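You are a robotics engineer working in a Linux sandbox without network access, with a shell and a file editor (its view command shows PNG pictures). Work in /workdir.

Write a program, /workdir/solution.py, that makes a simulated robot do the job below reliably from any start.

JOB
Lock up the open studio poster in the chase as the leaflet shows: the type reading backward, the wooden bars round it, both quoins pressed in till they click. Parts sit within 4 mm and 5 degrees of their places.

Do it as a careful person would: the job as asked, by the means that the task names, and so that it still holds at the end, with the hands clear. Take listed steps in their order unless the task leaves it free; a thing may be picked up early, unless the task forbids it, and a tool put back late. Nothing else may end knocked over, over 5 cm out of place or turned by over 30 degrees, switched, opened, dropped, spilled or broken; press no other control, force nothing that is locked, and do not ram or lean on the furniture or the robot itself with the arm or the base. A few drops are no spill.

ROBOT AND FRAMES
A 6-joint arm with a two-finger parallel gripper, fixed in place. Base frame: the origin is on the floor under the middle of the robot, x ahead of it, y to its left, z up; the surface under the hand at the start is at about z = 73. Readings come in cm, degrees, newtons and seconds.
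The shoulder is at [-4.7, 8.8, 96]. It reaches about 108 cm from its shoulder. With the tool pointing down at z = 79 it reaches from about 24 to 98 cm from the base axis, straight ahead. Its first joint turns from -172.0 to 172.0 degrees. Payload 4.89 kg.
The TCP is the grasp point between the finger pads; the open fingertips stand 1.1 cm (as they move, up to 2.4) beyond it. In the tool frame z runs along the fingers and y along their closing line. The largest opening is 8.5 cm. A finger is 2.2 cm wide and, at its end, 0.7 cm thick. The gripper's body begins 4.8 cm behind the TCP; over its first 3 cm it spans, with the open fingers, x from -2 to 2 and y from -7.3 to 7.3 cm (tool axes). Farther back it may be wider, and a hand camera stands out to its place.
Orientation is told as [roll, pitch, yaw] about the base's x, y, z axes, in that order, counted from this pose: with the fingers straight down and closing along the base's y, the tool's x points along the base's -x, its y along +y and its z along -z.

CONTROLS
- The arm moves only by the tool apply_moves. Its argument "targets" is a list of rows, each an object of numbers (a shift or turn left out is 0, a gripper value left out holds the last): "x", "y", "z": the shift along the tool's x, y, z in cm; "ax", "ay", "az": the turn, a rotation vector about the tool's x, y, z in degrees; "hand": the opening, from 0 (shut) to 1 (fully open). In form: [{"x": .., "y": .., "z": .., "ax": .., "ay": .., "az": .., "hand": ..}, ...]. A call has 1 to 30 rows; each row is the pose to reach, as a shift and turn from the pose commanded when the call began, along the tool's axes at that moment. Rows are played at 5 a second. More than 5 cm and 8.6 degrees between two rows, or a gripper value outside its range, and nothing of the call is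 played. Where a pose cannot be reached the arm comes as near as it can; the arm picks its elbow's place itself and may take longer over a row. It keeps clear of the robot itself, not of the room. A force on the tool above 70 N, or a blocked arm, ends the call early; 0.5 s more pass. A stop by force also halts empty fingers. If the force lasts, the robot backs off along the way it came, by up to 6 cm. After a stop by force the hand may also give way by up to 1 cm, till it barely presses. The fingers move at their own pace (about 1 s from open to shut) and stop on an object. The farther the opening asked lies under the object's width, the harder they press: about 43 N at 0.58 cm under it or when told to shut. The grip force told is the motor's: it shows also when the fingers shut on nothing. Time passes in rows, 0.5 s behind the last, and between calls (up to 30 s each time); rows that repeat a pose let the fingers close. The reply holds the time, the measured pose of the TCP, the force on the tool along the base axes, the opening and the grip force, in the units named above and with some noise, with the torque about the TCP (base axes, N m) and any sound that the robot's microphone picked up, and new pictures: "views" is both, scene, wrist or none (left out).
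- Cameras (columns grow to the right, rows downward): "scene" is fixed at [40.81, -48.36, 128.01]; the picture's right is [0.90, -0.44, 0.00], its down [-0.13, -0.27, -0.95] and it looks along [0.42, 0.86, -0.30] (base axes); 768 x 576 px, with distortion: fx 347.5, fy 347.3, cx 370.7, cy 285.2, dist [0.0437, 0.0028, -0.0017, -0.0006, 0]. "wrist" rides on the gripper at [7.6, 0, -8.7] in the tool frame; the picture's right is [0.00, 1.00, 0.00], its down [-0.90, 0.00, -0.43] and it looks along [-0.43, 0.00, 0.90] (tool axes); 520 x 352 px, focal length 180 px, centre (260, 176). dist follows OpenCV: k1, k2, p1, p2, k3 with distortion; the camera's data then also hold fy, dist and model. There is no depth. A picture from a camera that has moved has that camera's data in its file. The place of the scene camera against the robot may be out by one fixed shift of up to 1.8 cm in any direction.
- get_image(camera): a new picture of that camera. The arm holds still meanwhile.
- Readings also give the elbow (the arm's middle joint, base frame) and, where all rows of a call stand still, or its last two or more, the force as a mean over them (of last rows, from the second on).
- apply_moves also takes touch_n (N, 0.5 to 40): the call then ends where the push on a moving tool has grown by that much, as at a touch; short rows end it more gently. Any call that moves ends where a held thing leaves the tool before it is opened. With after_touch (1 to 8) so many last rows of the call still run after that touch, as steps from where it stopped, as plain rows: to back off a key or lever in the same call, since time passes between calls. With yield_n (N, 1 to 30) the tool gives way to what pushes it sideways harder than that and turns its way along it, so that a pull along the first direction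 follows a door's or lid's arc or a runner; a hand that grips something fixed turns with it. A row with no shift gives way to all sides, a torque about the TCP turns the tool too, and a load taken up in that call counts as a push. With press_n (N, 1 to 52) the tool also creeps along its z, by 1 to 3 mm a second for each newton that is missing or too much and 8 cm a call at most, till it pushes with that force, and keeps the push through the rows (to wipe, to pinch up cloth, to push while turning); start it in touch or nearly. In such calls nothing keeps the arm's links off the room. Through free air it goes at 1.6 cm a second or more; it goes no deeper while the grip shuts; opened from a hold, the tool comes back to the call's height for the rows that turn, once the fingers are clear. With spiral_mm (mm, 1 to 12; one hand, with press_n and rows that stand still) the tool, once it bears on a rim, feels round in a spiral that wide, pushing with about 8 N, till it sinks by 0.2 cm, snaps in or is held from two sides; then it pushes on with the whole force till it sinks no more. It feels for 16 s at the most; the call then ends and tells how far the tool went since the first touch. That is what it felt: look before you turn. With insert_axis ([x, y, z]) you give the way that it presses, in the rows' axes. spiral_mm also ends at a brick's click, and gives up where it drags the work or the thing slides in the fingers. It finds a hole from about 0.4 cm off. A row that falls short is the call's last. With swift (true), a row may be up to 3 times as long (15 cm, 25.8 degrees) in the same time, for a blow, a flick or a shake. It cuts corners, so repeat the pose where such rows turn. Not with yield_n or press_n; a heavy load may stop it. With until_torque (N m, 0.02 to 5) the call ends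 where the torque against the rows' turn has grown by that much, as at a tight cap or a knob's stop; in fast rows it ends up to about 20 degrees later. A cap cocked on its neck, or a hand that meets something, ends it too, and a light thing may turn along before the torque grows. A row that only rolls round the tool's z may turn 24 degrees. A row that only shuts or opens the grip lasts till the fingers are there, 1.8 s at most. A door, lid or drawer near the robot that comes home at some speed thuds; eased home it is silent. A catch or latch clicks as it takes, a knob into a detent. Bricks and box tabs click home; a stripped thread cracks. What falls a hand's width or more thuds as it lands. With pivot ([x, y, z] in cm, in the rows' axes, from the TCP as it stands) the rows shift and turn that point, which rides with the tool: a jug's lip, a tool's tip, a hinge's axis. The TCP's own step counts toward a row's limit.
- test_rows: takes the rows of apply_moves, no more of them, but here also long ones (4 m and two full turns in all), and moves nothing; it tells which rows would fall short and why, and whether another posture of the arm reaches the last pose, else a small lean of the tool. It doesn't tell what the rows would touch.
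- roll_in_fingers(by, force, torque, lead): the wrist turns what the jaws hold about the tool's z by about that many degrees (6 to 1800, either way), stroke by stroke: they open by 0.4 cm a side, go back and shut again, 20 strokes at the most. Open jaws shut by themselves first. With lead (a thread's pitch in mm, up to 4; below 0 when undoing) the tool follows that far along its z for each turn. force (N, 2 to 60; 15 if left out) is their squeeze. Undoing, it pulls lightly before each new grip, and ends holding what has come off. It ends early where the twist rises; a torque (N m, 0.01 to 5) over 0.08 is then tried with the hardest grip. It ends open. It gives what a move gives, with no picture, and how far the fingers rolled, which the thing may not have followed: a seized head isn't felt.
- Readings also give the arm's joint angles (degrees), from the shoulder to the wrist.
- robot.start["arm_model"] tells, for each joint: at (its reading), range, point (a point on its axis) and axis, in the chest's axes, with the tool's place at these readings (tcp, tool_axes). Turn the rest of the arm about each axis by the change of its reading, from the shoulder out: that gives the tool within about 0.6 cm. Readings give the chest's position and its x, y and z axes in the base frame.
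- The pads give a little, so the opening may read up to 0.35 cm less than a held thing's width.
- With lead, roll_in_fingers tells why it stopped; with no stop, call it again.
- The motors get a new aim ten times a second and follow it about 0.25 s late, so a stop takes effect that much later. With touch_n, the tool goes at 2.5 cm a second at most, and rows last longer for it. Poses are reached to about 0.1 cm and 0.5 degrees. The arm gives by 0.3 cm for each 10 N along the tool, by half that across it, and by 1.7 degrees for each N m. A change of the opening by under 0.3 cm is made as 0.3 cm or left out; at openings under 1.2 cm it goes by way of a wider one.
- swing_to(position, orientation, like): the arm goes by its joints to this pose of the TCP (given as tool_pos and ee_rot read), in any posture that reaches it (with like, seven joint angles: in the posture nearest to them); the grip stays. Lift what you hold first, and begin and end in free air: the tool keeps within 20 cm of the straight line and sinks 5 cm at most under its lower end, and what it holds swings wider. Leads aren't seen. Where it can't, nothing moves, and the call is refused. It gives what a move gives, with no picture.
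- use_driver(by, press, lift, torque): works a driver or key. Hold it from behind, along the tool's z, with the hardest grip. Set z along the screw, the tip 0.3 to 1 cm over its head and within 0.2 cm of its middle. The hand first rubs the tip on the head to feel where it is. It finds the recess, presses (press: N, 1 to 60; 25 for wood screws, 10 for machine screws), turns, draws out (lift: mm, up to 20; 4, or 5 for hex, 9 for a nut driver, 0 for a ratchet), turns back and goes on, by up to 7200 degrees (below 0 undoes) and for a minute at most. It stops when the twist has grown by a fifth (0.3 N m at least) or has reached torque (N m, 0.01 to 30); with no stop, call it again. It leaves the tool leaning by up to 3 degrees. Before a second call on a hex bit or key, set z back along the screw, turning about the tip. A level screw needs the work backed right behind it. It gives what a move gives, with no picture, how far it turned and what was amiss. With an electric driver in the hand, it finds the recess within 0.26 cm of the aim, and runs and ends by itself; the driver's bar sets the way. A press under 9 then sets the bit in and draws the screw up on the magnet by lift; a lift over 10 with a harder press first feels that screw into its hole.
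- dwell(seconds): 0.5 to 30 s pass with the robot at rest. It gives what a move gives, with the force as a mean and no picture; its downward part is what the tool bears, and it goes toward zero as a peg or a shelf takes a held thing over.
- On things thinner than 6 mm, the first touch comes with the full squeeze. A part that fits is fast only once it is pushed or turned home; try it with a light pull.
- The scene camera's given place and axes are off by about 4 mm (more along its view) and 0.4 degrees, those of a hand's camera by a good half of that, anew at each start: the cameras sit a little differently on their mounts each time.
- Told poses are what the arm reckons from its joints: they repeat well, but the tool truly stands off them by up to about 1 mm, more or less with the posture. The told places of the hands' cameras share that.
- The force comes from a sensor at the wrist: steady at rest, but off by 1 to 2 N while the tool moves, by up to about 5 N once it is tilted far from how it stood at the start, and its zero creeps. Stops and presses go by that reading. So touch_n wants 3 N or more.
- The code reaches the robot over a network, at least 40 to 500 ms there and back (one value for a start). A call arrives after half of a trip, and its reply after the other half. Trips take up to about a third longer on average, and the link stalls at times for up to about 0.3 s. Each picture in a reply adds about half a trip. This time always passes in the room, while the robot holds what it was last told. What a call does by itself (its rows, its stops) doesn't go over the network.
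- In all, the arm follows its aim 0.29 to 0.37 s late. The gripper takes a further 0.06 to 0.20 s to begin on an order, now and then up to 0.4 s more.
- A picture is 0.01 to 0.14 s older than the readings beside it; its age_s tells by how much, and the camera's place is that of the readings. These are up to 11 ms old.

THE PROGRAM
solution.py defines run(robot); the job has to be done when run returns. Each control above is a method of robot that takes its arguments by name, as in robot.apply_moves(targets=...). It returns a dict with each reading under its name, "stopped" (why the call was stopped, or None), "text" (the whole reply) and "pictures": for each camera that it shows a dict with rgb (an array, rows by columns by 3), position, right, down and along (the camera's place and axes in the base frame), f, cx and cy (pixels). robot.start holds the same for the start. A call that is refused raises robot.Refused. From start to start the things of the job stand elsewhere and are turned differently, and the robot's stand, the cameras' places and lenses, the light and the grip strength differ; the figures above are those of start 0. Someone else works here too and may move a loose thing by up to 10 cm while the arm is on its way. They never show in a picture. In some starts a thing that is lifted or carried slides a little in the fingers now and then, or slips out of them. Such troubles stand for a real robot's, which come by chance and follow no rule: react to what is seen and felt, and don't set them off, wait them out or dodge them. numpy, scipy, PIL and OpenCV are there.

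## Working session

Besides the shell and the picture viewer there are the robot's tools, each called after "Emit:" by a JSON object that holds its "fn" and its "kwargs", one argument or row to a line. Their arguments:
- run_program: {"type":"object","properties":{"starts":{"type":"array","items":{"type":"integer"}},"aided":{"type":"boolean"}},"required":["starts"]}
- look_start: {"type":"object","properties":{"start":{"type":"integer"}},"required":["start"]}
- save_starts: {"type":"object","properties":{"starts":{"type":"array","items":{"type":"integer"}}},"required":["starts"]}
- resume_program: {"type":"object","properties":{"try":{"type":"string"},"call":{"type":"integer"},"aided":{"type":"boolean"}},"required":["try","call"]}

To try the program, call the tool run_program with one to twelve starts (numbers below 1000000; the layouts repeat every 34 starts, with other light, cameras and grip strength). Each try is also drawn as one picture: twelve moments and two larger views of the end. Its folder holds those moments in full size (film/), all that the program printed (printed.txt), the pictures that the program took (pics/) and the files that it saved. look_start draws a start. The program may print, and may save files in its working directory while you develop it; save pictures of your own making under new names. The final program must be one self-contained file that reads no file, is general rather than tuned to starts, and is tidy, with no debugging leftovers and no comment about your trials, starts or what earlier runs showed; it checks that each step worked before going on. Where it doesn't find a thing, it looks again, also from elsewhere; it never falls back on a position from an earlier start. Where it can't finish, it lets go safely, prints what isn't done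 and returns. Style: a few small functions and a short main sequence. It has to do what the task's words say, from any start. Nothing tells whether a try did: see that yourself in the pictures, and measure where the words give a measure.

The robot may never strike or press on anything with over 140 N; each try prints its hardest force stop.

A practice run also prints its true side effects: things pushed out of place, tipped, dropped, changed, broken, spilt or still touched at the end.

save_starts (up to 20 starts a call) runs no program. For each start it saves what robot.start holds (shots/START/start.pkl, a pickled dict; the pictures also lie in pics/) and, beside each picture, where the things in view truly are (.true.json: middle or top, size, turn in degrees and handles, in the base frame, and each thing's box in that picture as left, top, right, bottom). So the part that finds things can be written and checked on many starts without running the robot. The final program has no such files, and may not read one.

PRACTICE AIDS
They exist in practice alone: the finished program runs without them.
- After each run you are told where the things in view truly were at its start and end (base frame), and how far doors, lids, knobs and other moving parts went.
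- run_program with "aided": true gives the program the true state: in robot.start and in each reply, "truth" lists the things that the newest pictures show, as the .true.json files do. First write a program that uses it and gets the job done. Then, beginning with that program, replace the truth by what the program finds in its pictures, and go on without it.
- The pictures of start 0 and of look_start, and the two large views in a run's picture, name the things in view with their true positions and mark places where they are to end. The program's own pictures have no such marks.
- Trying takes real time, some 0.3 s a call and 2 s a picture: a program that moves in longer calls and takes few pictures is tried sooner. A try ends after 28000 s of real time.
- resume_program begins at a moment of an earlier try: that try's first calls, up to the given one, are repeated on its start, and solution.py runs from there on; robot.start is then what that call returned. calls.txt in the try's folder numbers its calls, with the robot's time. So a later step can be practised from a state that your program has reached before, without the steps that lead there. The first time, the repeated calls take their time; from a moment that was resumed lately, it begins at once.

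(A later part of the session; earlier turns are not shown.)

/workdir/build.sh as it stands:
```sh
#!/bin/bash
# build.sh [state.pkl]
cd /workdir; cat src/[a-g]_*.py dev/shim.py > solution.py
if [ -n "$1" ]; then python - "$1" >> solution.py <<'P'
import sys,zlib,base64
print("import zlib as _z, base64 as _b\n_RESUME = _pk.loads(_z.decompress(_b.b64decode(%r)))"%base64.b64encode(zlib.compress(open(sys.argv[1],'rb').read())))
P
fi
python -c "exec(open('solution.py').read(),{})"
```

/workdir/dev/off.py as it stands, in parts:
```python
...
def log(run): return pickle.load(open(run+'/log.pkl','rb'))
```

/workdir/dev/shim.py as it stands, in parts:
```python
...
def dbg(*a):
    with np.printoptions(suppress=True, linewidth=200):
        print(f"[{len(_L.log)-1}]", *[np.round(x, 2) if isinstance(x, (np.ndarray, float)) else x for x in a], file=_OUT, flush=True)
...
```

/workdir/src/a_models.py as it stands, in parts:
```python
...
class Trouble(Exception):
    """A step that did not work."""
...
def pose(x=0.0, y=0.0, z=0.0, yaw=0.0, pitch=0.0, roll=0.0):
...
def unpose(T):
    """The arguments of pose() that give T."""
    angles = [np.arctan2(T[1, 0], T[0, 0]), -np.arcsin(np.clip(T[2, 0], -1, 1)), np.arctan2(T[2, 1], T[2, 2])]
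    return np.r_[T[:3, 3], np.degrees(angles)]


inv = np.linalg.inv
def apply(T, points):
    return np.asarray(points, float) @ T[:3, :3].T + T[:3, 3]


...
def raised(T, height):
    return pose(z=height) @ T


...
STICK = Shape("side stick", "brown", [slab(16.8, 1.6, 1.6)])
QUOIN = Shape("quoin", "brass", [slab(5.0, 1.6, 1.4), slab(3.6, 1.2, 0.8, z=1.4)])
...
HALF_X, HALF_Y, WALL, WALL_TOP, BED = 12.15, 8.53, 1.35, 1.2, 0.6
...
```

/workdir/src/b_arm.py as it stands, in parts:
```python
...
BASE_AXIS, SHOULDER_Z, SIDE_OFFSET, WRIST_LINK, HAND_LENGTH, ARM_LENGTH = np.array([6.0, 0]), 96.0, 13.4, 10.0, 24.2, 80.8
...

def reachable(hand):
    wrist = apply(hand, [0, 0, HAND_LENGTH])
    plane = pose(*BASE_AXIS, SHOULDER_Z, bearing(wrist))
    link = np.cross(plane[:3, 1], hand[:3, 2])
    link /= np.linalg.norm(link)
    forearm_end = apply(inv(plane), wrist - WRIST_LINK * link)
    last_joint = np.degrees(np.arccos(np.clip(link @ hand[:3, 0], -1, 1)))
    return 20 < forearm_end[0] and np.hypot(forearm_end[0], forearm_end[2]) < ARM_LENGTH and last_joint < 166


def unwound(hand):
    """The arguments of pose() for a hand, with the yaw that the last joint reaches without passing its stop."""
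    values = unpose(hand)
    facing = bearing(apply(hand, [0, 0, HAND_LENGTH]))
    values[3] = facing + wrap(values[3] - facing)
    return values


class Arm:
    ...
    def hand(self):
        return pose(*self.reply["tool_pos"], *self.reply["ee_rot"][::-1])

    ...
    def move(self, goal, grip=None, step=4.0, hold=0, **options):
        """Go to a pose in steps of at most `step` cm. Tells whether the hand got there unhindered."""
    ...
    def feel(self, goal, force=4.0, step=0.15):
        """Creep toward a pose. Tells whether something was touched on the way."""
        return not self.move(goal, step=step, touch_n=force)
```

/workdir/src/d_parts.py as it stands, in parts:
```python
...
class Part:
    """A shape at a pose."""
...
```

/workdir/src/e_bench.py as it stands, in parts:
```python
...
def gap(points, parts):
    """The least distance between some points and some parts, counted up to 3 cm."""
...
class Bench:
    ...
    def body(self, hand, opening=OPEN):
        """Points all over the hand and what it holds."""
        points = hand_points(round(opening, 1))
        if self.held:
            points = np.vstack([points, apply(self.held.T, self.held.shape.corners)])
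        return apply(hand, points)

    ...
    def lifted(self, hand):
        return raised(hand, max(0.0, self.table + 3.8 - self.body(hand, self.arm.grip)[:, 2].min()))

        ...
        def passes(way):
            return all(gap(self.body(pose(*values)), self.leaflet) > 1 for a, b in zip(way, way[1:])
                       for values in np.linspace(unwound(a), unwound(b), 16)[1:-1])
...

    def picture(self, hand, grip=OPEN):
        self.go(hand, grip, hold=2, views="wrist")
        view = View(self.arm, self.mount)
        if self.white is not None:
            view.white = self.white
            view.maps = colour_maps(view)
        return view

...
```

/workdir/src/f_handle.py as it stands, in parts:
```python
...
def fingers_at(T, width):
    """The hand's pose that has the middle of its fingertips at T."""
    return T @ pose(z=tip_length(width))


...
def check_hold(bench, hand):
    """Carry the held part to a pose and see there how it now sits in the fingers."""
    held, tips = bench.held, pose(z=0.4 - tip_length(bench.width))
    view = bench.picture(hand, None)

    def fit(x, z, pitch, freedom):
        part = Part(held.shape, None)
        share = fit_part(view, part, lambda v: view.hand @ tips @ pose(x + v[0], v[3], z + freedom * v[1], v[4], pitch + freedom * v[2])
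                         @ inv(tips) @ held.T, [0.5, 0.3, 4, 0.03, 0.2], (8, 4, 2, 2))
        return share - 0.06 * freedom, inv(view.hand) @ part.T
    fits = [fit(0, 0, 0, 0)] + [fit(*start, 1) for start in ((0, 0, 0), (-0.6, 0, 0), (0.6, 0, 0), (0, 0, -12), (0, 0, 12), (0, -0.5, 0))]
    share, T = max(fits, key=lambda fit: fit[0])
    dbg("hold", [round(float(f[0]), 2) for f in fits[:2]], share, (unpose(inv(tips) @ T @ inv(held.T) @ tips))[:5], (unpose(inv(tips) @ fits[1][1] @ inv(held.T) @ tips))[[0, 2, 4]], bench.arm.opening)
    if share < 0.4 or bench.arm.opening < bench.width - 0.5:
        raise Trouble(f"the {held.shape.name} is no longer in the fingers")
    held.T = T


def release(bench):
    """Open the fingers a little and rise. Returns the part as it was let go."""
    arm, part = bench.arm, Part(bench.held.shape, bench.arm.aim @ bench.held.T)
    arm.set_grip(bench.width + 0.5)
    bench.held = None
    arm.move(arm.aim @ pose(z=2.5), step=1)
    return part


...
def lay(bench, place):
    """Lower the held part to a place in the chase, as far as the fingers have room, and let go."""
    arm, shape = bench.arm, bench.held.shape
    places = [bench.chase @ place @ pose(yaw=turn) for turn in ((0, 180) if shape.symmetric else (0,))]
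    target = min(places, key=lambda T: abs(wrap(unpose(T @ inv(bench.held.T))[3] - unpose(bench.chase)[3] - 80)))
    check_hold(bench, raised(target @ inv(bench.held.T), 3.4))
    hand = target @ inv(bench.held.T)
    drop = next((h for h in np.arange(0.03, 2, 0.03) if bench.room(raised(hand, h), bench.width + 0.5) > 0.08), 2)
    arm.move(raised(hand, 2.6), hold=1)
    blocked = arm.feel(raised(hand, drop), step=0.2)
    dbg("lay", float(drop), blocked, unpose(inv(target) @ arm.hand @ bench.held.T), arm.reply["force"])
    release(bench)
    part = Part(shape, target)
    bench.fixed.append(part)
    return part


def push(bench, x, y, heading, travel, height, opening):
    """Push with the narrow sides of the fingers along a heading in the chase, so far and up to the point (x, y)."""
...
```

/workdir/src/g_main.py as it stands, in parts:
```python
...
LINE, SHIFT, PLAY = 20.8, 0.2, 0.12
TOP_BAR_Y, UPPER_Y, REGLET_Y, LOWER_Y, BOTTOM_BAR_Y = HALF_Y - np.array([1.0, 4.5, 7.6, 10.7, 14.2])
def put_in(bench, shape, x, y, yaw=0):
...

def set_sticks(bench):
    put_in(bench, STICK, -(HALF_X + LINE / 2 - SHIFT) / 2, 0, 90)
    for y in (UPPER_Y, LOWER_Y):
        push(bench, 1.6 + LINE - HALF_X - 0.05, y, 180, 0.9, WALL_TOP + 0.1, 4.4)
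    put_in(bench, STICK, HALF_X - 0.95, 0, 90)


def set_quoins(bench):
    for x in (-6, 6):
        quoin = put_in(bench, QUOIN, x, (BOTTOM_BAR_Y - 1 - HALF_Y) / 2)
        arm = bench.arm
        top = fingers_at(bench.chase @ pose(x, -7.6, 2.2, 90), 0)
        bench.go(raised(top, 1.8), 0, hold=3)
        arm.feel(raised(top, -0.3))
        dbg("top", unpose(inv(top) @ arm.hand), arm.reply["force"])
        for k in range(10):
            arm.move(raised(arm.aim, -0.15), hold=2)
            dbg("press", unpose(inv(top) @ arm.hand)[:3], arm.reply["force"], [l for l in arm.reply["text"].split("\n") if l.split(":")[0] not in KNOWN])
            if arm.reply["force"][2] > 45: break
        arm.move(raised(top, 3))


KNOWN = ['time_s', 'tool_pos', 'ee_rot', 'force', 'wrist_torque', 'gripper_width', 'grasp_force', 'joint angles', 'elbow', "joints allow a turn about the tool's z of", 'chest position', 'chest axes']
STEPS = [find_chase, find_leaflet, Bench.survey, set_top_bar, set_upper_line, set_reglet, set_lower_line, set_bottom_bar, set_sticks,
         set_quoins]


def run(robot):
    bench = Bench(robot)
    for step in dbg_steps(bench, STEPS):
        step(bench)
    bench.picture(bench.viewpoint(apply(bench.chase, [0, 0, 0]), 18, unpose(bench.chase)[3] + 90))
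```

View /tmp/m.png

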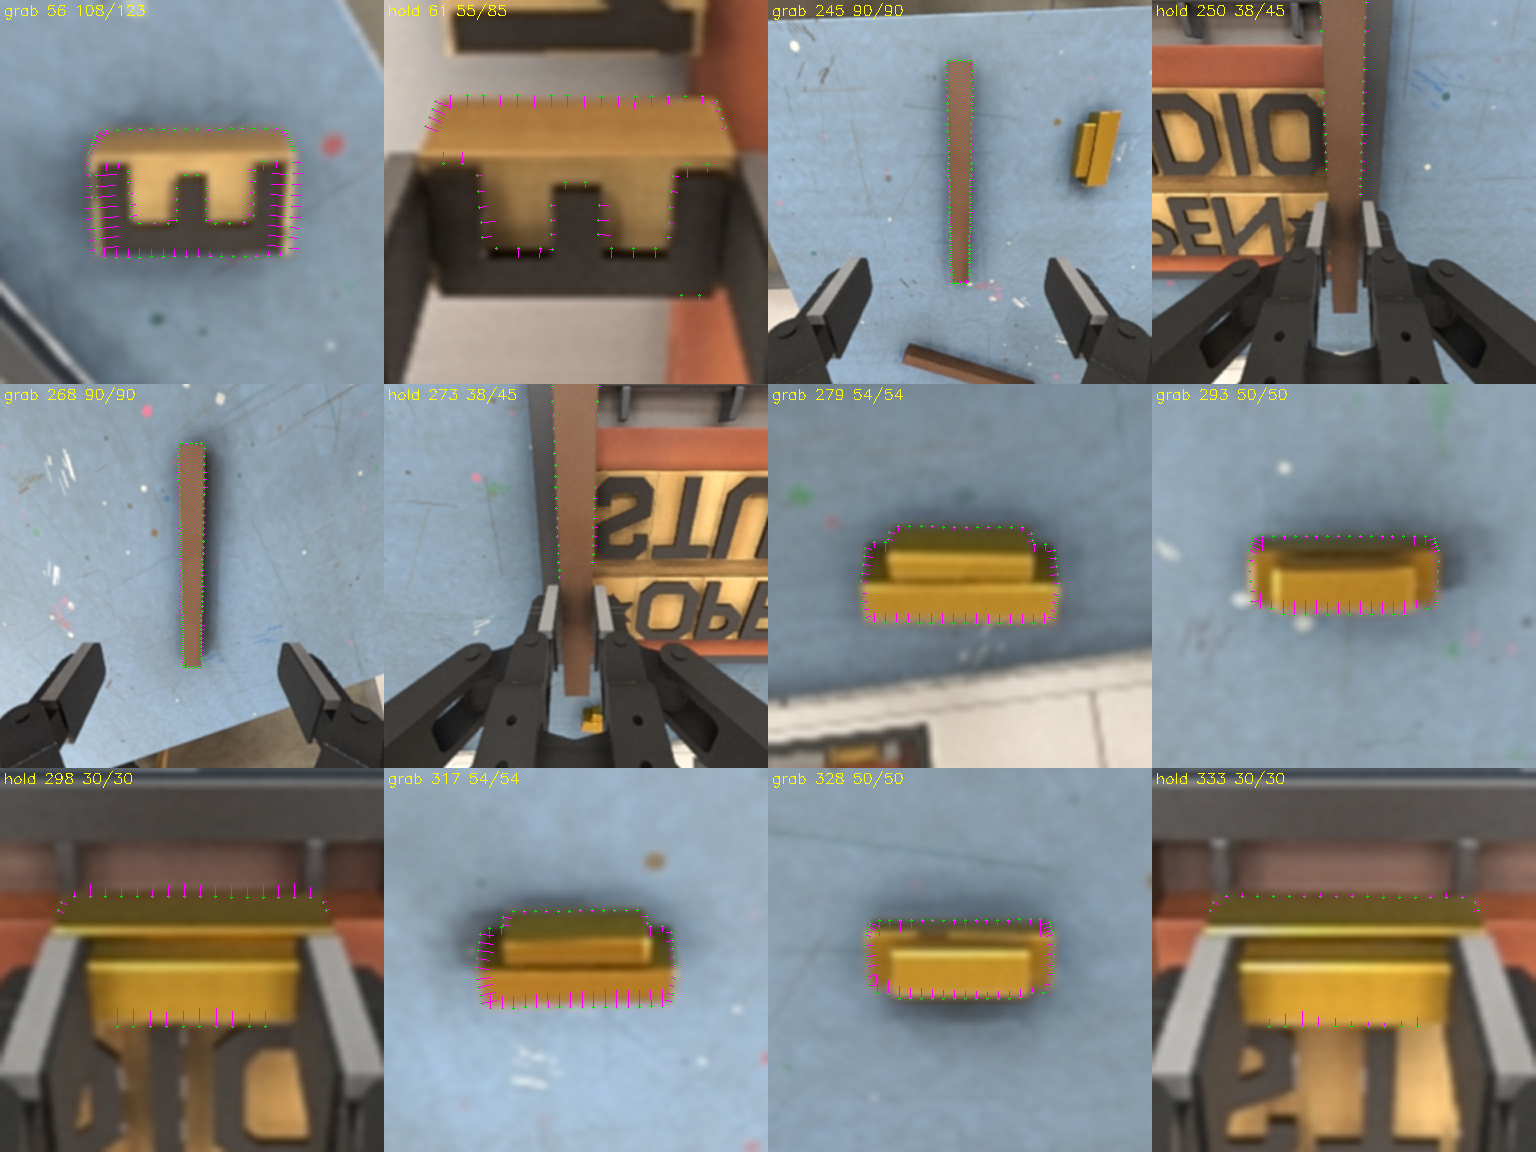

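```bash
cd /workdir; python - <<'E'
s=open('src/e_bench.py').read()
a=s.index("    def go("); b=s.index("    def picture(")
s=s[:a]+'''    def passes(self, way):
        """Whether a way of poses stays within reach and off the leaflet."""
        hands = [pose(*values) for a, b in zip(way, way[1:]) for values in np.linspace(unwound(a), unwound(b), 16)[1:-1]]
        return all(reachable(hand, 1.5) and gap(self.body(hand), self.leaflet) > 1 for hand in hands)

    def ways(self, first, last):
        """Ways between two poses: straight, then by detours ever nearer the robot."""
        yield [first, last]
        for front, narrowing in ((4, 0), (4, -0.1), (14, 0.3)) if self.leaflet else ():
            places = [(inv(self.chase) @ hand)[:2, 3] for hand in (first, last)]
            shifts = [self.chase @ pose(-narrowing * x, -max(0, y + front), 1) @ inv(self.chase) for x, y in places]
            yield [first, shifts[0] @ first, shifts[1] @ last, last]

    def go(self, goal, grip=None, **options):
        """Travel to a pose, over the parts and in front of the leaflet."""
        ways = list(self.ways(self.lifted(self.arm.aim), self.lifted(goal)))
        way = next(filter(self.passes, ways), ways[-1])
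        dbg_if(len(way) > 2, "detour", [w is way for w in ways], self.passes(way))
        stops = [hand for hand in way if min(abs(hand - other).max() for other in (self.arm.aim, goal)) > 0.05]
        if not (all(self.arm.move(hand) for hand in stops) and self.arm.move(goal, grip, **options)):
            raise Trouble("the arm was held up on its way")

'''+s[b:]
open('src/e_bench.py','w').write(s)
s=open('src/b_arm.py').read()
s=s.replace("def reachable(hand):","def reachable(hand, slack=0.0):").replace("< ARM_LENGTH and last_joint < 166","< ARM_LENGTH + slack and last_joint < 166 + 2 * slack")
open('src/b_arm.py','w').write(s)

s=open('src/f_handle.py').read()
s=s.replace('''        return share - 0.06 * freedom, inv(view.hand) @ part.T
''','''        return share - 0.06 * freedom, inv(view.hand) @ part.T
''')
s=s.replace("    held.T = T\n","    held.T = T if abs(T - held.T).max() > 0.2 else (T + held.T) / 2\n")
a=s.index("    arm.move(raised(hand, 2.6), hold=1)"); b=s.index("    release(bench)\n    part = Part(shape, target)")
s=s[:a]+'''    arm.move(raised(hand, 2.4), hold=1)
    for x, y in ((0, 0), (0, -0.1), (0, 0.1), (0.07, -0.05), (-0.07, 0.05), (-0.07, -0.05), (0.07, 0.05), (0, -0.2), (0, 0.2)):
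        nudged = bench.chase @ pose(x, y) @ inv(bench.chase) @ hand
        if x or y:
            arm.move(raised(nudged, arm.hand[2, 3] - hand[2, 3] + 0.5), hold=1)
        blocked = arm.feel(raised(nudged, drop), step=0.15) and arm.hand[2, 3] - hand[2, 3] > max(0.7, drop + 0.1)
        dbg("lay", float(drop), blocked, unpose(inv(target) @ arm.hand @ bench.held.T), arm.reply["force"])
        if not blocked:
            break
    else:
        raise Trouble(f"the {shape.name} does not go into its place")
'''+s[b:]
open('src/f_handle.py','w').write(s)

s=open('src/g_main.py').read()
a=s.index("def set_sticks"); b=s.index("STEPS =")
s=s[:a]+'''def set_sticks(bench):
    put_in(bench, STICK, -(HALF_X + LINE / 2 - SHIFT) / 2, 0, 90)
    for y in (UPPER_Y, LOWER_Y):
        push(bench, 1.6 + LINE - HALF_X - 0.05, y, 180, 0.9, WALL_TOP + 0.1, 4.4)
    for part in bench.fixed[1:-1]:
        part.T = bench.chase @ pose(x=1.6 + LINE / 2 - HALF_X - SHIFT) @ inv(bench.chase) @ part.T
    put_in(bench, STICK, HALF_X - 0.95, 0, 90)


def press_quoin(bench, quoin):
    arm, top = bench.arm, fingers_at(quoin.T @ pose(z=2.2), 0)
    top = pose(*top[:3, 3], unpose(bench.chase)[3] + 90)
    bench.go(raised(top, 1.8), 0, hold=3)
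    arm.feel(raised(top, -0.3))
    dbg("top", unpose(inv(top) @ arm.hand), arm.reply["force"])
    while not arm.reply.get("heard") and arm.reply["force"][2] < 55 and arm.aim[2, 3] > top[2, 3] - 3:
        arm.move(raised(arm.aim, -0.25), hold=2)
    dbg("press", unpose(inv(top) @ arm.hand)[:3], arm.reply["force"], arm.reply.get("heard"))
    arm.move(raised(top, 3))


def set_quoins(bench):
    for x in (-6, 6):
        press_quoin(bench, put_in(bench, QUOIN, x, (BOTTOM_BAR_Y - 1 - HALF_Y) / 2))


'''+s[b:]
s=s.replace("apply(bench.chase, [0, 0, 0]), 18,","apply(bench.chase, [0, -4, 0]), 21,")
open('src/g_main.py','w').write(s)
E
cat >> dev/shim.py <<'E'
def dbg_if(c, *a):
    if c: dbg(*a)
E
cat > dev/rep.py <<'E'
from off import *
import re
for run in sys.argv[1:]:
    L=log(run); print('==',run,len(L),'calls')
    last=''
    for l in open(run+'/dbg.txt'):
        w=l.split()
        if len(w)<2: continue
        if w[1]=='grab': last=' '.join(w[2:4])
        nums=[float(x) for x in re.findall(r'-?\d+\.\d*',l)]
        show=w[1] in('TROUBLE','not','survey','top','press','chase','FINAL','NOTE') or not l.startswith('[') or 'False\n' in l and w[1]=='detour'
        if w[1]=='hold': show=nums[2]<0.45 or max(abs(nums[3]),abs(nums[5]))>0.15 or abs(nums[7])>2
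        if w[1]=='lay': show=w[3]=='True' or nums[0]>1.45
        if w[1]=='laid': show=nums[0]<0.35 or max(abs(nums[1]),abs(nums[2]))>0.15 or abs(nums[3])>1.5
        if w[1]=='push': show='True' in l
        if show: print(l.rstrip()[:150], '<'+last+'>' if w[1] in('hold','lay','laid') else '')
    for i,(n,k,o) in enumerate(L):
        if o.get('heard') and o['heard']!='snap': print('  heard',i,o['heard'])
        if 'out of reach' in o['text']: print('  reach',i)
E
./build.sh
```

```text
(no output)
```

Emit:
{"fn": "run_program", "kwargs": {
  "starts": [2,3,4,5,11],
  "aided": true
}}

```text
start 2: the program ran to its end; ended at 739 s after 339 calls; force stops 0; side effects: none; picture: runs/012_start2/film.png
truly, at the start (base frame, cm): long furniture bar middle [54.3, 57.9, 73.8], turned -40.0 degrees; star type block middle [24.6, 89.4, 74.2], turned -32.0 degrees; letter o type block middle [23.4, 58.6, 74.2], turned 70.0 degrees; letter p type block middle [16.1, 64.4, 74.2], turned -70.0 degrees; letter e type block middle [3.8, 79.6, 74.2], turned 133.0 degrees; letter n type block middle [23.8, 76.7, 74.2], turned -28.0 degrees; star type block middle [17.9, 72.3, 74.2], turned -115.0 degrees; thin reglet middle [53.2, 33.2, 73.8], turned -146.0 degrees; letter s type block middle [31.5, 66.8, 74.2], turned 16.0 degrees; letter t type block middle [28.2, 40.5, 74.2], turned -66.0 degrees; letter u type block middle [16.3, 52.0, 74.2], turned 159.0 degrees; letter d type block middle [5.5, 66.2, 74.2], turned -115.0 degrees; letter i type block middle [40.7, 29.8, 74.2], turned -15.0 degrees; letter o type block middle [45.2, 78.7, 74.2], turned 15.0 degrees; long furniture bar middle [64.1, 28.5, 73.8], turned 43.0 degrees; side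 stick middle [81.9, 24.9, 73.8], turned 129.0 degrees
truly, at the end (base frame, cm): long furniture bar middle [38.7, 45.2, 74.4], turned -45.0 degrees; star type block middle [51.8, 45.7, 74.8], turned 135.0 degrees; letter o type block middle [49.3, 48.3, 74.8], turned -45.0 degrees; letter p type block middle [46.7, 50.9, 74.8], turned -45.0 degrees; letter e type block middle [44.6, 53.0, 74.8], turned -45.0 degrees; letter n type block middle [41.9, 55.6, 74.8], turned 135.0 degrees; star type block middle [39.3, 58.3, 74.8], turned 135.0 degrees; thin reglet middle [43.3, 49.9, 74.4], turned 135.0 degrees; letter s type block middle [47.3, 41.5, 74.8], turned -45.0 degrees; letter t type block middle [44.8, 44.0, 74.8], turned -45.0 degrees; letter u type block middle [42.2, 46.6, 74.8], turned -45.0 degrees; letter d type block middle [39.5, 49.3, 74.8], turned -45.0 degrees; letter i type block middle [37.4, 51.4, 74.8], turned -45.0 degrees; letter o type block middle [35.3, 53.5, 74.8], turned -45.0 degrees; long furniture bar middle [48.0, 54.5, 74.4], turned -45.0 degrees; side stick middle [50.8, 41.3, 74.4], turned -135.0 degrees
cpu 16

start 3: the program ran to its end; ended at 1198 s after 507 calls; force stops 0; side effects: none; picture: runs/012_start3/film.png
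truly, at the start (base frame, cm): long furniture bar middle [59.8, 17.7, 73.8], turned 114.0 degrees; star type block middle [45.8, 71.7, 74.2], turned 42.0 degrees; letter o type block middle [25.3, 51.3, 74.2], turned 134.0 degrees; letter p type block middle [22.6, 85.0, 74.2], turned -32.0 degrees; letter e type block middle [41.2, 36.9, 74.2], turned 127.0 degrees; letter n type block middle [31.6, 58.2, 74.2], turned -129.0 degrees; star type block middle [40.4, 69.7, 74.2], turned -139.0 degrees; thin reglet middle [68.5, 39.8, 73.8], turned 26.0 degrees; letter s type block middle [59.5, 62.5, 74.2], turned 45.0 degrees; letter t type block middle [15.7, 74.7, 74.2], turned -121.0 degrees; letter u type block middle [22.2, 66.0, 74.2], turned -23.0 degrees; letter d type block middle [14.2, 62.4, 74.2], turned -1.0 degrees; letter i type block middle [34.3, 76.1, 74.2], turned -137.0 degrees; letter o type block middle [39.5, 85.7, 74.2], turned -5.0 degrees; long furniture bar middle [77.5, 34.8, 73.8], turned 41.0 degrees; side stick middle [78.4, 24.4, 73.8], turned 59.0 degrees
truly, at the end (base frame, cm): letter s type block middle [54.4, 41.5, 74.8], turned -45.0 degrees; letter t type block middle [51.9, 44.0, 74.8], turned -45.0 degrees; letter u type block middle [49.3, 46.6, 74.8], turned -45.0 degrees; letter d type block middle [46.5, 49.3, 74.8], turned -45.0 degrees; letter i type block middle [44.5, 51.4, 74.8], turned 135.0 degrees; letter o type block middle [42.4, 53.5, 74.8], turned 135.0 degrees; long furniture bar middle [45.7, 45.2, 74.4], turned -45.0 degrees; side stick middle [41.9, 57.2, 74.4], turned 45.0 degrees; side stick middle [57.8, 41.2, 74.4], turned -135.0 degrees; spring quoin middle [40.2, 48.0, 74.7], turned -45.0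 degrees; spring quoin middle [70.6, 6.4, 73.8], turned 158.0 degrees
):
  File "solution.py", line 1063, in run
    _run(_L)
    ~~~~^^^^
  File "solution.py", line 1041, in run
    step(bench)
    ~~~~^^^^^^^
  File "solution.py", line 1031, in set_quoins
    press_quoin(bench, put_in(bench, QUOIN, x, (BOTTOM_BAR_Y - 1 - HALF_Y) / 2))
                       ~~~~~~^^^^^^^^^^^^^^^^^^^^^^^^^^^^^^^^^^^^^^^^^^^^^^^^^^
  File "solution.py", line 966, in put_in
    raise Trouble(f"the {shape.name} could not be put in")
<run_path>.Trouble: the quoin could not be put in

cpu 40

start 4: the program ran to its end; ended at 969 s after 366 calls; force stops 0; side effects: none; picture: runs/012_start4/film.png
truly, at the start (base frame, cm): long furniture bar middle [70.6, 56.9, 73.8], turned 127.0 degrees; star type block middle [53.5, 74.5, 74.2], turned 21.0 degrees; letter o type block middle [30.3, 69.2, 74.2], turned -29.0 degrees; letter p type block middle [25.3, 76.5, 74.2], turned -10.0 degrees; letter e type block middle [48.7, 82.8, 74.2], turned 114.0 degrees; letter n type block middle [36.5, 86.4, 74.2], turned 112.0 degrees; star type block middle [40.8, 77.2, 74.2], turned 50.0 degrees; thin reglet middle [81.1, 41.3, 73.8], turned -150.0 degrees; letter s type block middle [36.6, 64.4, 74.2], turned -121.0 degrees; letter t type block middle [33.3, 53.6, 74.2], turned 130.0 degrees; letter u type block middle [26.1, 59.4, 74.2], turned 144.0 degrees; letter d type block middle [33.2, 95.1, 74.2], turned 134.0 degrees; letter i type block middle [50.6, 35.3, 74.2], turned 92.0 degrees; letter o type block middle [61.1, 69.5, 74.2], turned 38.0 degrees; long furniture bar middle [84.1, 32.8, 73.8], turned 46.0 degrees; side stick middle [85.3, 13.1, 73.8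], turned 59.0 degrees
truly, at the end (base frame, cm): long furniture bar middle [52.8, 45.2, 74.4], turned 135.0 degrees; star type block middle [53.4, 58.3, 74.8], turned -45.0 degrees; letter o type block middle [49.4, 53.5, 74.8], turned -45.0 degrees; letter p type block middle [60.8, 50.9, 74.8], turned -45.0 degrees; letter e type block middle [58.7, 53.0, 74.8], turned -45.0 degrees; letter n type block middle [56.1, 55.6, 74.8], turned -45.0 degrees; star type block middle [66.0, 45.7, 74.8], turned -45.0 degrees; thin reglet middle [57.5, 49.9, 74.4], turned 135.0 degrees; letter s type block middle [61.4, 41.5, 74.8], turned 135.0 degrees; letter t type block middle [59.0, 44.0, 74.8], turned -45.0 degrees; letter u type block middle [56.4, 46.6, 74.8], turned -45.0 degrees; letter d type block middle [53.6, 49.3, 74.8], turned -45.0 degrees; letter i type block middle [51.5, 51.4, 74.8], turned -45.0 degrees; letter o type block middle [63.4, 48.3, 74.8], turned -45.0 degrees; long furniture bar middle [62.2, 54.5, 74.4], turned -45.0 degrees; side stick middle [48.9, 57.1, 74.4], turned 45.0 degrees
):
  File "solution.py", line 1063, in run
    _run(_L)
    ~~~~^^^^
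  File "solution.py", line 1041, in run
    step(bench)
    ~~~~^^^^^^^
  File "solution.py", line 1031, in set_quoins
    press_quoin(bench, put_in(bench, QUOIN, x, (BOTTOM_BAR_Y - 1 - HALF_Y) / 2))
                       ~~~~~~^^^^^^^^^^^^^^^^^^^^^^^^^^^^^^^^^^^^^^^^^^^^^^^^^^
  File "solution.py", line 966, in put_in
    raise Trouble(f"the {shape.name} could not be put in")
<run_path>.Trouble: the quoin could not be put in

cpu 20

start 5: the program ran to its end; ended at 977 s after 390 calls; force stops 0; side effects: none; picture: runs/012_start5/film.png
truly, at the start (base frame, cm): long furniture bar middle [66.8, 33.2, 73.8], turned 56.0 degrees; star type block middle [18.1, 60.7, 74.2], turned 74.0 degrees; letter o type block middle [33.4, 52.3, 74.2], turned 123.0 degrees; letter p type block middle [35.0, 82.1, 74.2], turned 150.0 degrees; letter e type block middle [35.8, 61.4, 74.2], turned 127.0 degrees; letter n type block middle [17.8, 86.4, 74.2], turned -159.0 degrees; star type block middle [13.4, 66.2, 74.2], turned -56.0 degrees; thin reglet middle [64.1, 52.4, 73.8], turned -47.0 degrees; letter s type block middle [29.8, 68.5, 74.2], turned 129.0 degrees; letter t type block middle [41.4, 74.8, 74.2], turned -153.0 degrees; letter u type block middle [40.1, 38.2, 74.2], turned -55.0 degrees; letter d type block middle [26.3, 56.5, 74.2], turned 61.0 degrees; letter i type block middle [48.5, 67.7, 74.2], turned 118.0 degrees; letter o type block middle [7.9, 73.8, 74.2], turned 81.0 degrees; long furniture bar middle [81.8, 31.1, 73.8], turned -129.0 degrees; side stick middle [75.9, 49.0, 73.8], turned -48.0 degrees
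truly, at the end (base frame, cm): long furniture bar middle [49.3, 41.6, 74.4], turned -45.0 degrees; letter s type block middle [57.9, 37.9, 74.8], turned -45.0 degrees; letter t type block middle [55.4, 40.4, 74.8], turned -45.0 degrees; letter u type block middle [52.8, 43.0, 74.8], turned -45.0 degrees; letter d type block middle [50.1, 45.8, 74.8], turned -45.0 degrees; letter i type block middle [48.0, 47.8, 74.8], turned -45.0 degrees; letter o type block middle [45.9, 50.0, 74.8], turned -45.0 degrees; side stick middle [45.4, 53.7, 74.4], turned 45.0 degrees; side stick middle [61.4, 37.7, 74.4], turned -135.0 degrees; spring quoin middle [58.4, 18.1, 73.8], turned 172.0 degrees; spring quoin middle [43.7, 44.4, 74.7], turned -45.0 degrees; iron chase middle [53.4, 45.6, 73.9], turned -45.0 degrees
):
  File "solution.py", line 1063, in run
    _run(_L)
    ~~~~^^^^
  File "solution.py", line 1041, in run
    step(bench)
    ~~~~^^^^^^^
  File "solution.py", line 1031, in set_quoins
    press_quoin(bench, put_in(bench, QUOIN, x, (BOTTOM_BAR_Y - 1 - HALF_Y) / 2))
                       ~~~~~~^^^^^^^^^^^^^^^^^^^^^^^^^^^^^^^^^^^^^^^^^^^^^^^^^^
  File "solution.py", line 966, in put_in
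    raise Trouble(f"the {shape.name} could not be put in")
<run_path>.Trouble: the quoin could not be put in

cpu 26

start 11: the program ran to its end; ended at 899 s after 435 calls; force stops 0; side effects: none; picture: runs/012_start11/film.png
truly, at the start (base frame, cm): long furniture bar middle [72.3, 32.0, 73.8], turned 56.0 degrees; star type block middle [24.8, 56.8, 74.2], turned -78.0 degrees; letter o type block middle [42.2, 58.8, 74.2], turned 74.0 degrees; letter p type block middle [49.7, 65.4, 74.2], turned -74.0 degrees; letter e type block middle [45.7, 36.2, 74.2], turned 50.0 degrees; letter n type block middle [59.4, 76.2, 74.2], turned 152.0 degrees; star type block middle [33.4, 53.2, 74.2], turned 156.0 degrees; thin reglet middle [86.0, 4.4, 73.8], turned 120.0 degrees; letter s type block middle [60.3, 88.5, 74.2], turned -83.0 degrees; letter t type block middle [33.8, 90.3, 74.2], turned 150.0 degrees; letter u type block middle [29.6, 73.2, 74.2], turned -21.0 degrees; letter d type block middle [40.0, 69.0, 74.2], turned 82.0 degrees; letter i type block middle [19.5, 70.7, 74.2], turned -9.0 degrees; letter o type block middle [23.9, 65.8, 74.2], turned 49.0 degrees; long furniture bar middle [86.7, 24.6, 73.8], turned 44.0 degrees; side stick middle [77.8, 24.0, 73.8], turned -130.0 degrees
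truly, at the end (base frame, cm): long furniture bar middle [56.4, 41.7, 74.4], turned -45.0 degrees; star type block middle [69.5, 42.2, 74.8], turned 135.0 degrees; letter o type block middle [67.0, 44.8, 74.8], turned -45.0 degrees; letter p type block middle [64.4, 47.4, 74.8], turned -45.0 degrees; letter e type block middle [62.2, 49.5, 74.8], turned -45.0 degrees; letter n type block middle [59.6, 52.1, 74.8], turned -45.0 degrees; star type block middle [56.9, 54.8, 74.8], turned 135.0 degrees; thin reglet middle [61.0, 46.3, 74.4], turned 135.0 degrees; letter s type block middle [65.0, 38.0, 74.8], turned -45.0 degrees; letter t type block middle [62.5, 40.4, 74.8], turned -45.0 degrees; letter u type block middle [59.9, 43.1, 74.8], turned -45.0 degrees; letter d type block middle [57.1, 45.8, 74.8], turned -45.0 degrees; letter i type block middle [55.1, 47.9, 74.8], turned -45.0 degrees; letter o type block middle [53.0, 50.0, 74.8], turned -45.0 degrees; long furniture bar middle [65.7, 51.0, 74.4], turned -45.0 degrees; side stick middle [52.4, 53.6, 74.4], turned -135.0 degrees
cpu 15
```

```bash
cd /workdir; python dev/rep.py runs/012_*
```

```text
== runs/012_start11 436 calls
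[13] chase [ 60.44  45.62  73.56 -45.    -0.     0.  ] 0.69 [-0.09  0.06 -0.12 -0.02 -0.16 -0.26] 
[22] survey 19 ['D', 'E', 'I', 'N', 'O', 'O', 'P', 'S', 'T', 'U', 'fur', 'fur', 'quo', 'quo', 'r', 'r', 'reg', 'sid', 'sid'] 
[144] TROUBLE the arm was held up on its way stopped in row 10: the held thing left the tool; the commanded pose is now the measured one 
[166] lay 0.54 True [ 0.01 -0.04  1.02  0.06 -0.   -0.2 ] [0.4, 0.4, 0.5] <letter I>
[168] lay 0.54 True [-0.02  0.04  1.04  0.06 -0.   -0.2 ] [0.5, 0.0, 1.0] <letter I>
[170] lay 0.54 True [ 0.05 -0.14  1.46  0.06  0.1  -0.2 ] [0.1, 0.0, 0.0] <letter I>
[172] lay 0.54 True [-0.08  0.01  1.01  0.06 -0.2   0.4 ] [0.2, 0.2, 0.2] <letter I>
[174] lay 0.54 True [ 0.05 -0.05  1.15  0.06 -0.2   0.4 ] [0.8, 0.4, 0.8] <letter I>
[176] lay 0.54 True [ 0.11  0.03  1.04  0.06  0.1  -0.3 ] [0.4, 0.3, 0.8] <letter I>
[178] lay 0.54 True [-0.06 -0.04  1.02  0.06  0.1  -0.2 ] [0.1, -0.1, 0.1] <letter I>
[183] laid 0.71 [-0.01 -0.22  0.78] T(0.08 0.01 0.2 tilt 0 z 73.6) <letter I>
[200] hold [0.65, 0.68] 0.68 [ 0.07  0.05 -0.18  0.29  0.3 ] [ 0.07 -0.18  0.3 ] 5.0 <letter U>
[313] not confirmed quoin [('quoin', 18.3, -15.7, -72.5, 90.0)] 
[337] top [ 0.04  0.02  0.2   0.2  -0.    0.  ] [0.7, 0.4, 0.5] 
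[340] press [0.02 0.01 0.07] [-3.9, -2.4, 14.9] snap 
[342] not confirmed quoin [('quoin', 45.5, -1.9, 67.3, 90.0)] 
[370] hold [0.9, 0.94] 0.94 [ -0.12  -0.    -0.09   0.07 -21.26] [ -0.12  -0.09 -21.26] 3.6 <quoin fit>
[372] lay 0.27 True [-0.05 -0.13  0.87 -0.13  0.25 -0.36] [0.5, 1.6, -0.1] <quoin fit>
[374] lay 0.27 True [ 0.04  0.12  0.93 -0.04 -0.03  0.24] [0.8, 1.7, 0.3] <quoin fit>
[376] lay 0.27 True [-0.   -0.14  0.84 -0.04 -0.03  0.24] [0.7, 1.6, 0.0] <quoin fit>
[378] lay 0.27 True [-0.06  0.05  1.19 -0.03  0.25 -0.36] [0.1, 1.8, -0.2] <quoin fit>
[380] lay 0.27 True [ 0.05 -0.04  0.86 -0.04 -0.03  0.04] [0.6, 1.6, 0.2] <quoin fit>
[382] lay 0.27 True [ 0.01 -0.01  0.86 -0.04 -0.03  0.04] [0.4, 1.4, 0.5] <quoin fit>
[384] lay 0.27 True [-0.08 -0.04  1.18 -0.04 -0.03  0.04] [0.3, 1.9, 0.0] <quoin fit>
[386] lay 0.27 True [-0.02  0.16  0.93 -0.04 -0.03  0.04] [0.0, 2.0, 0.6] <quoin fit>
[388] lay 0.27 True [ 0.03 -0.21  0.77 -0.04 -0.03  0.04] [0.3, 2.0, 0.6] <quoin fit>
[388] TROUBLE the quoin does not go into its place stopped in row 7: the force on the tool changed by as much as was asked; the commanded pose now lie 
[403] hold [0.9, 0.91] 0.94 [ -0.04  -0.    -0.2    0.14 -23.22] [ 0.04 -0.2  -0.17] 3.6 <quoin fit>
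[405] lay 0.18 True [-0.06 -0.04  0.77  0.18 -0.14 -0.22] [0.8, 1.6, 0.3] <quoin fit>
[407] lay 0.18 True [ 0.03  0.13  0.85  0.12 -0.05  0.28] [0.8, 1.7, 0.2] <quoin fit>
[409] lay 0.18 True [-0.03 -0.14  0.73 -0.32  0.31  0.18] [0.5, 2.0, 0.5] <quoin fit>
[411] lay 0.18 True [-0.05  0.07  1.09 -0.32  0.31  0.18] [0.1, 2.0, 0.0] <quoin fit>
[413] lay 0.18 True [ 0.05 -0.07  0.74  0.1   0.13 -0.32] [0.6, 1.9, 0.4] <quoin fit>
[415] lay 0.18 True [ 0.05  0.04  0.77  0.22 -0.05  0.18] [0.8, 1.3, -0.1] <quoin fit>
[420] laid 0.6 [-0.01 -0.42 -0.32] <quoin fit>
[422] top [-0.03  0.02  0.72 -0.2  -0.4  -0.1 ] [0.3, 0.3, 0.9] 
[433] press [ 0.31 -0.    0.58] [-7.9, 2.0, 55.9] None 
== runs/012_start2 340 calls
[13] chase [ 42.88  49.13  73.61 -45.05  -0.     0.  ] 0.72 [ 0.17  0.09 -0.38 -0.15  0.02  0.03] 
[22] survey 19 ['D', 'E', 'I', 'I', 'N', 'O', 'P', 'S', 'T', 'U', 'fur', 'fur', 'quo', 'quo', 'r', 'r', 'reg', 'sid', 'sid'] 
[147] survey 11 ['D', 'I', 'O', 'S', 'T', 'U', 'fur', 'quo', 'quo', 'sid', 'sid'] 
[185] TROUBLE the fingers missed the letter U None 
[276] hold [0.71, 0.75] 0.75 [-0.05  0.01  0.23  0.03 -0.86] [-0.05  0.23 -0.86] 1.58 <side stick>
[278] lay 1.62 False [-0.07 -0.05  1.62 -0.22 -0.14  0.1 ] [0.7, 0.0, -0.6] <side stick>
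[305] top [ 0.   -0.05  0.16  0.15 -0.1   0.1 ] [0.0, -0.3, 0.7] 
[308] press [-0.   -0.02  0.03] [-3.3, -3.9, 16.0] snap 
[333] top [ 0.01 -0.    0.17  0.05  0.1   0.2 ] [0.0, -0.1, 0.7] 
[337] press [-0.02 -0.    0.04] [-5.8, -4.1, 24.2] snap 
== runs/012_start3 508 calls
[13] chase [ 49.88  49.14  73.56 -45.07  -0.     0.  ] 0.65 [ 0.07 -0.07 -0.25  0.16 -0.41 -0.05] 
[22] survey 19 ['D', 'E', 'I', 'I', 'O', 'O', 'P', 'S', 'T', 'U', 'fur', 'fur', 'quo', 'quo', 'r', 'r', 'reg', 'sid', 'sid'] 
[39] hold [0.71, 0.78] 0.78 [ 0.07 -0.01 -0.21  0.05  1.98] [ 0.07 -0.21  1.98] 5.0 <star fit>
[52] survey 17 ['D', 'E', 'I', 'N', 'O', 'O', 'P', 'S', 'T', 'U', 'fur', 'quo', 'quo', 'r', 'reg', 'sid', 'sid'] 
[164] hold [0.84, 0.86] 0.86 [ 0.12 -0.01 -0.34 -0.03  0.07] [ 0.12 -0.34  0.07] 5.0 <letter I>
[166] lay 0.21 True [-0.01  0.04  1.94  0.04  0.17  0.2 ] [-0.5, -0.1, -1.1] <letter I>
[168] lay 0.21 True [ 0.05 -0.05  0.73  0.04 -0.23 -0.1 ] [-1.2, -0.2, 0.8] <letter I>
[170] lay 0.21 True [ 0.01  0.07  1.19  0.04 -0.23 -0.1 ] [-0.9, -0.9, -0.4] <letter I>
[172] lay 0.21 True [ 0.02 -0.01  0.72  0.04  0.17  0.2 ] [-0.6, 0.2, 0.2] <letter I>
[174] lay 0.21 True [-0.06  0.01  0.77  0.04  0.17  0.2 ] [-0.7, 0.4, -0.9] <letter I>
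[176] lay 0.21 True [-0.09  0.02  0.71  0.04 -0.23 -0.1 ] [-0.6, 0.0, -0.1] <letter I>
[237] not confirmed furniture bar [('furniture bar', 29.6, 9.5, 86.5, 0.0), ('side stick', 37.6, 2.7, 103.5, 0.0)] 
[281] TROUBLE the fingers missed the side stick None 
[289] hold [0.69, 0.73] 0.73 [-0.02  0.03  0.7   0.07 -3.82] [-0.02  0.7  -3.82] 1.59 <side stick>
[291] lay 1.86 True [-0.05  0.02  2.11  0.13 -0.02  0.1 ] [-0.4, 0.1, 0.4] <side stick>
[293] lay 1.86 True [-0.22 -0.02  2.1   0.13 -0.02  0.1 ] [-0.8, -0.5, -0.5] <side stick>
[295] lay 1.86 True [ 0.03 -0.01  2.11  0.13 -0.02  0.1 ] [-0.5, -0.3, -0.4] <side stick>
[297] lay 1.86 True [-0.1  -0.04  2.1   0.13 -0.02  0.1 ] [-0.7, 0.2, -0.3] <side stick>
[299] lay 1.86 True [ 0.07  0.08  2.11  0.13 -0.02  0.1 ] [-1.4, -0.1, 0.2] <side stick>
[301] lay 1.86 True [-0.06  0.04  2.09  0.13 -0.02  0.1 ] [-1.2, -1.0, -0.2] <side stick>
[303] lay 1.86 True [ 0.02 -0.02  2.13 -0.35  0.18 -0.29] [-0.8, 0.3, -0.2] <side stick>
[305] lay 1.86 True [-0.22  0.01  2.1   0.03 -0.02  0.  ] [-0.7, -0.1, 0.2] <side stick>
[307] lay 1.86 True [ 0.24 -0.02  2.3   0.03 -0.02  0.  ] [-1.8, -0.7, -1.0] <side stick>
[307] TROUBLE the side stick does not go into its place stopped in row 4: the force on the tool changed by as much as was asked; the commanded pose no 
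[328] not confirmed quoin [('quoin', 8.4, -15.3, 117.0, 90.0)] 
[352] top [ 0.06 -0.    0.2   0.07 -0.1   0.2 ] [-1.1, -0.1, -0.2] 
[356] press [0.02 0.   0.07] [-4.9, -3.7, 21.2] snap 
[358] not confirmed quoin [] 
[366] survey 1 ['quo'] 
[367] not confirmed quoin [] 
[375] survey 1 ['quo'] 
[376] not confirmed quoin [] 
[384] survey 1 ['quo'] 
[385] not confirmed quoin [] 
[385] TROUBLE no quoin was found within reach None 
[388] not confirmed quoin [] 
[396] survey 1 ['quo'] 
[397] not confirmed quoin [] 
[405] survey 1 ['quo'] 
[406] not confirmed quoin [] 
[414] survey 1 ['quo'] 
[415] not confirmed quoin [] 
[415] TROUBLE no quoin was found within reach None 
[418] not confirmed quoin [] 
[426] survey 1 ['quo'] 
[427] not confirmed quoin [] 
[435] survey 1 ['quo'] 
[436] not confirmed quoin [] 
[444] survey 1 ['quo'] 
[445] not confirmed quoin [] 
[445] TROUBLE no quoin was found within reach None 
[448] not confirmed quoin [] 
[456] survey 1 ['quo'] 
[457] not confirmed quoin [] 
[465] survey 1 ['quo'] 
[466] not confirmed quoin [] 
[474] survey 1 ['quo'] 
[475] not confirmed quoin [] 
[475] TROUBLE no quoin was found within reach None 
[478] not confirmed quoin [] 
[486] survey 1 ['quo'] 
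[487] not confirmed quoin [] 
[495] survey 1 ['quo'] 
[496] not confirmed quoin [] 
[504] survey 1 ['quo'] 
[505] not confirmed quoin [] 
[505] TROUBLE no quoin was found within reach None 
Traceback (most recent call last): 
  File "solution.py", line 1063, in run 
  File "solution.py", line 1041, in run 
  File "solution.py", line 1031, in set_quoins 
    press_quoin(bench, put_in(bench, QUOIN, x, (BOTTOM_BAR_Y - 1 - HALF_Y) / 2)) 
  File "solution.py", line 966, in put_in 
    raise Trouble(f"the {shape.name} could not be put in") 
<run_path>.Trouble: the quoin could not be put in 
== runs/012_start4 367 calls
[13] chase [ 56.97  49.15  73.57 -45.05  -0.     0.  ] 0.68 [ 0.01  0.11 -0.15  0.02  0.03 -0.02] 
[22] survey 19 ['D', 'E', 'I', 'N', 'O', 'O', 'P', 'S', 'T', 'U', 'fur', 'fur', 'quo', 'quo', 'r', 'r', 'reg', 'sid', 'sid'] 
[158] lay 0.39 True [ 0.02 -0.05  1.46  0.29 -0.1  -0.  ] [-0.2, 0.1, 0.3] <letter O>
[171] lay 0.54 True [-0.02  0.02  1.11 -0.12 -0.1  -0.1 ] [0.2, 0.5, 1.2] <letter I>
[195] lay 0.51 True [ 0.01  0.1   1.47  0.14 -0.15  0.2 ] [-0.3, 0.0, 0.5] <letter D>
[206] hold [0.56, 0.66] 0.66 [-0.02  0.04 -0.37  0.3  -0.28] [-0.02 -0.37 -0.28] 5.0 <letter U>
[217] hold [0.8, 0.89] 0.89 [-0.07  0.01 -0.27  0.15 -0.94] [-0.07 -0.27 -0.94] 5.0 <letter T>
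[228] hold [0.75, 0.85] 0.85 [ 0.03  0.   -0.23  0.18 -0.2 ] [ 0.03 -0.23 -0.2 ] 5.0 <letter S>
[306] not confirmed quoin [] 
[307] not confirmed quoin [] 
[315] survey 2 ['quo', 'quo'] 
[316] not confirmed quoin [] 
[317] not confirmed quoin [] 
[325] survey 2 ['quo', 'quo'] 
[326] not confirmed quoin [] 
[327] not confirmed quoin [] 
[335] survey 2 ['quo', 'quo'] 
[336] not confirmed quoin [] 
[336] TROUBLE no quoin was found within reach None 
[343] TROUBLE the fingers missed the quoin None 
[350] TROUBLE the fingers missed the quoin None 
[357] TROUBLE the fingers missed the quoin None 
[364] TROUBLE the fingers missed the quoin None 
Traceback (most recent call last): 
  File "solution.py", line 1063, in run 
  File "solution.py", line 1041, in run 
  File "solution.py", line 1031, in set_quoins 
    press_quoin(bench, put_in(bench, QUOIN, x, (BOTTOM_BAR_Y - 1 - HALF_Y) / 2)) 
  File "solution.py", line 966, in put_in 
    raise Trouble(f"the {shape.name} could not be put in") 
<run_path>.Trouble: the quoin could not be put in 
== runs/012_start5 391 calls
[13] chase [ 53.43  45.61  73.59 -45.06  -0.     0.  ] 0.64 [-0.09  0.23  0.3  -0.14 -0.16 -0.01] 
[22] survey 19 ['D', 'E', 'I', 'N', 'O', 'O', 'P', 'S', 'T', 'U', 'fur', 'fur', 'quo', 'quo', 'r', 'r', 'reg', 'sid', 'sid'] 
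[39] hold [0.7, 0.8] 0.82 [ 0.09  0.01 -0.24  0.04  0.87] [ 0.09 -0.23  0.86] 5.0 <star fit>
[147] lay 0.54 True [-0.01  0.03  1.45 -0.1   0.1   0.2 ] [0.0, -1.1, 0.9] <letter I>
[274] hold [0.97, 0.94] 0.97 [-0.19 -0.01  0.   -0.35  0.  ] [ -0.21  -0.11 -20.41] 3.6 <quoin fit>
[281] top [ 0.04 -0.01  0.19  0.16  0.1  -0.1 ] [-0.2, 0.4, 1.7] 
[285] press [ 0.   -0.02  0.06] [-4.4, -3.6, 22.3] snap 
[291] TROUBLE the fingers missed the quoin None 
[298] TROUBLE the fingers missed the quoin None 
[301] not confirmed quoin [] 
[309] survey 1 ['quo'] 
[310] not confirmed quoin [] 
[318] survey 1 ['quo'] 
[319] not confirmed quoin [] 
[327] survey 1 ['quo'] 
[328] not confirmed quoin [] 
[328] TROUBLE no quoin was found within reach None 
[331] not confirmed quoin [] 
[339] survey 1 ['quo'] 
[340] not confirmed quoin [] 
[348] survey 1 ['quo'] 
[349] not confirmed quoin [] 
[357] survey 1 ['quo'] 
[358] not confirmed quoin [] 
[358] TROUBLE no quoin was found within reach None 
[361] not confirmed quoin [] 
[369] survey 1 ['quo'] 
[370] not confirmed quoin [] 
[378] survey 1 ['quo'] 
[379] not confirmed quoin [] 
[387] survey 1 ['quo'] 
[388] not confirmed quoin [] 
[388] TROUBLE no quoin was found within reach None 
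Traceback (most recent call last): 
  File "solution.py", line 1063, in run 
  File "solution.py", line 1041, in run 
  File "solution.py", line 1031, in set_quoins 
    press_quoin(bench, put_in(bench, QUOIN, x, (BOTTOM_BAR_Y - 1 - HALF_Y) / 2)) 
  File "solution.py", line 966, in put_in 
    raise Trouble(f"the {shape.name} could not be put in") 
<run_path>.Trouble: the quoin could not be put in 
```

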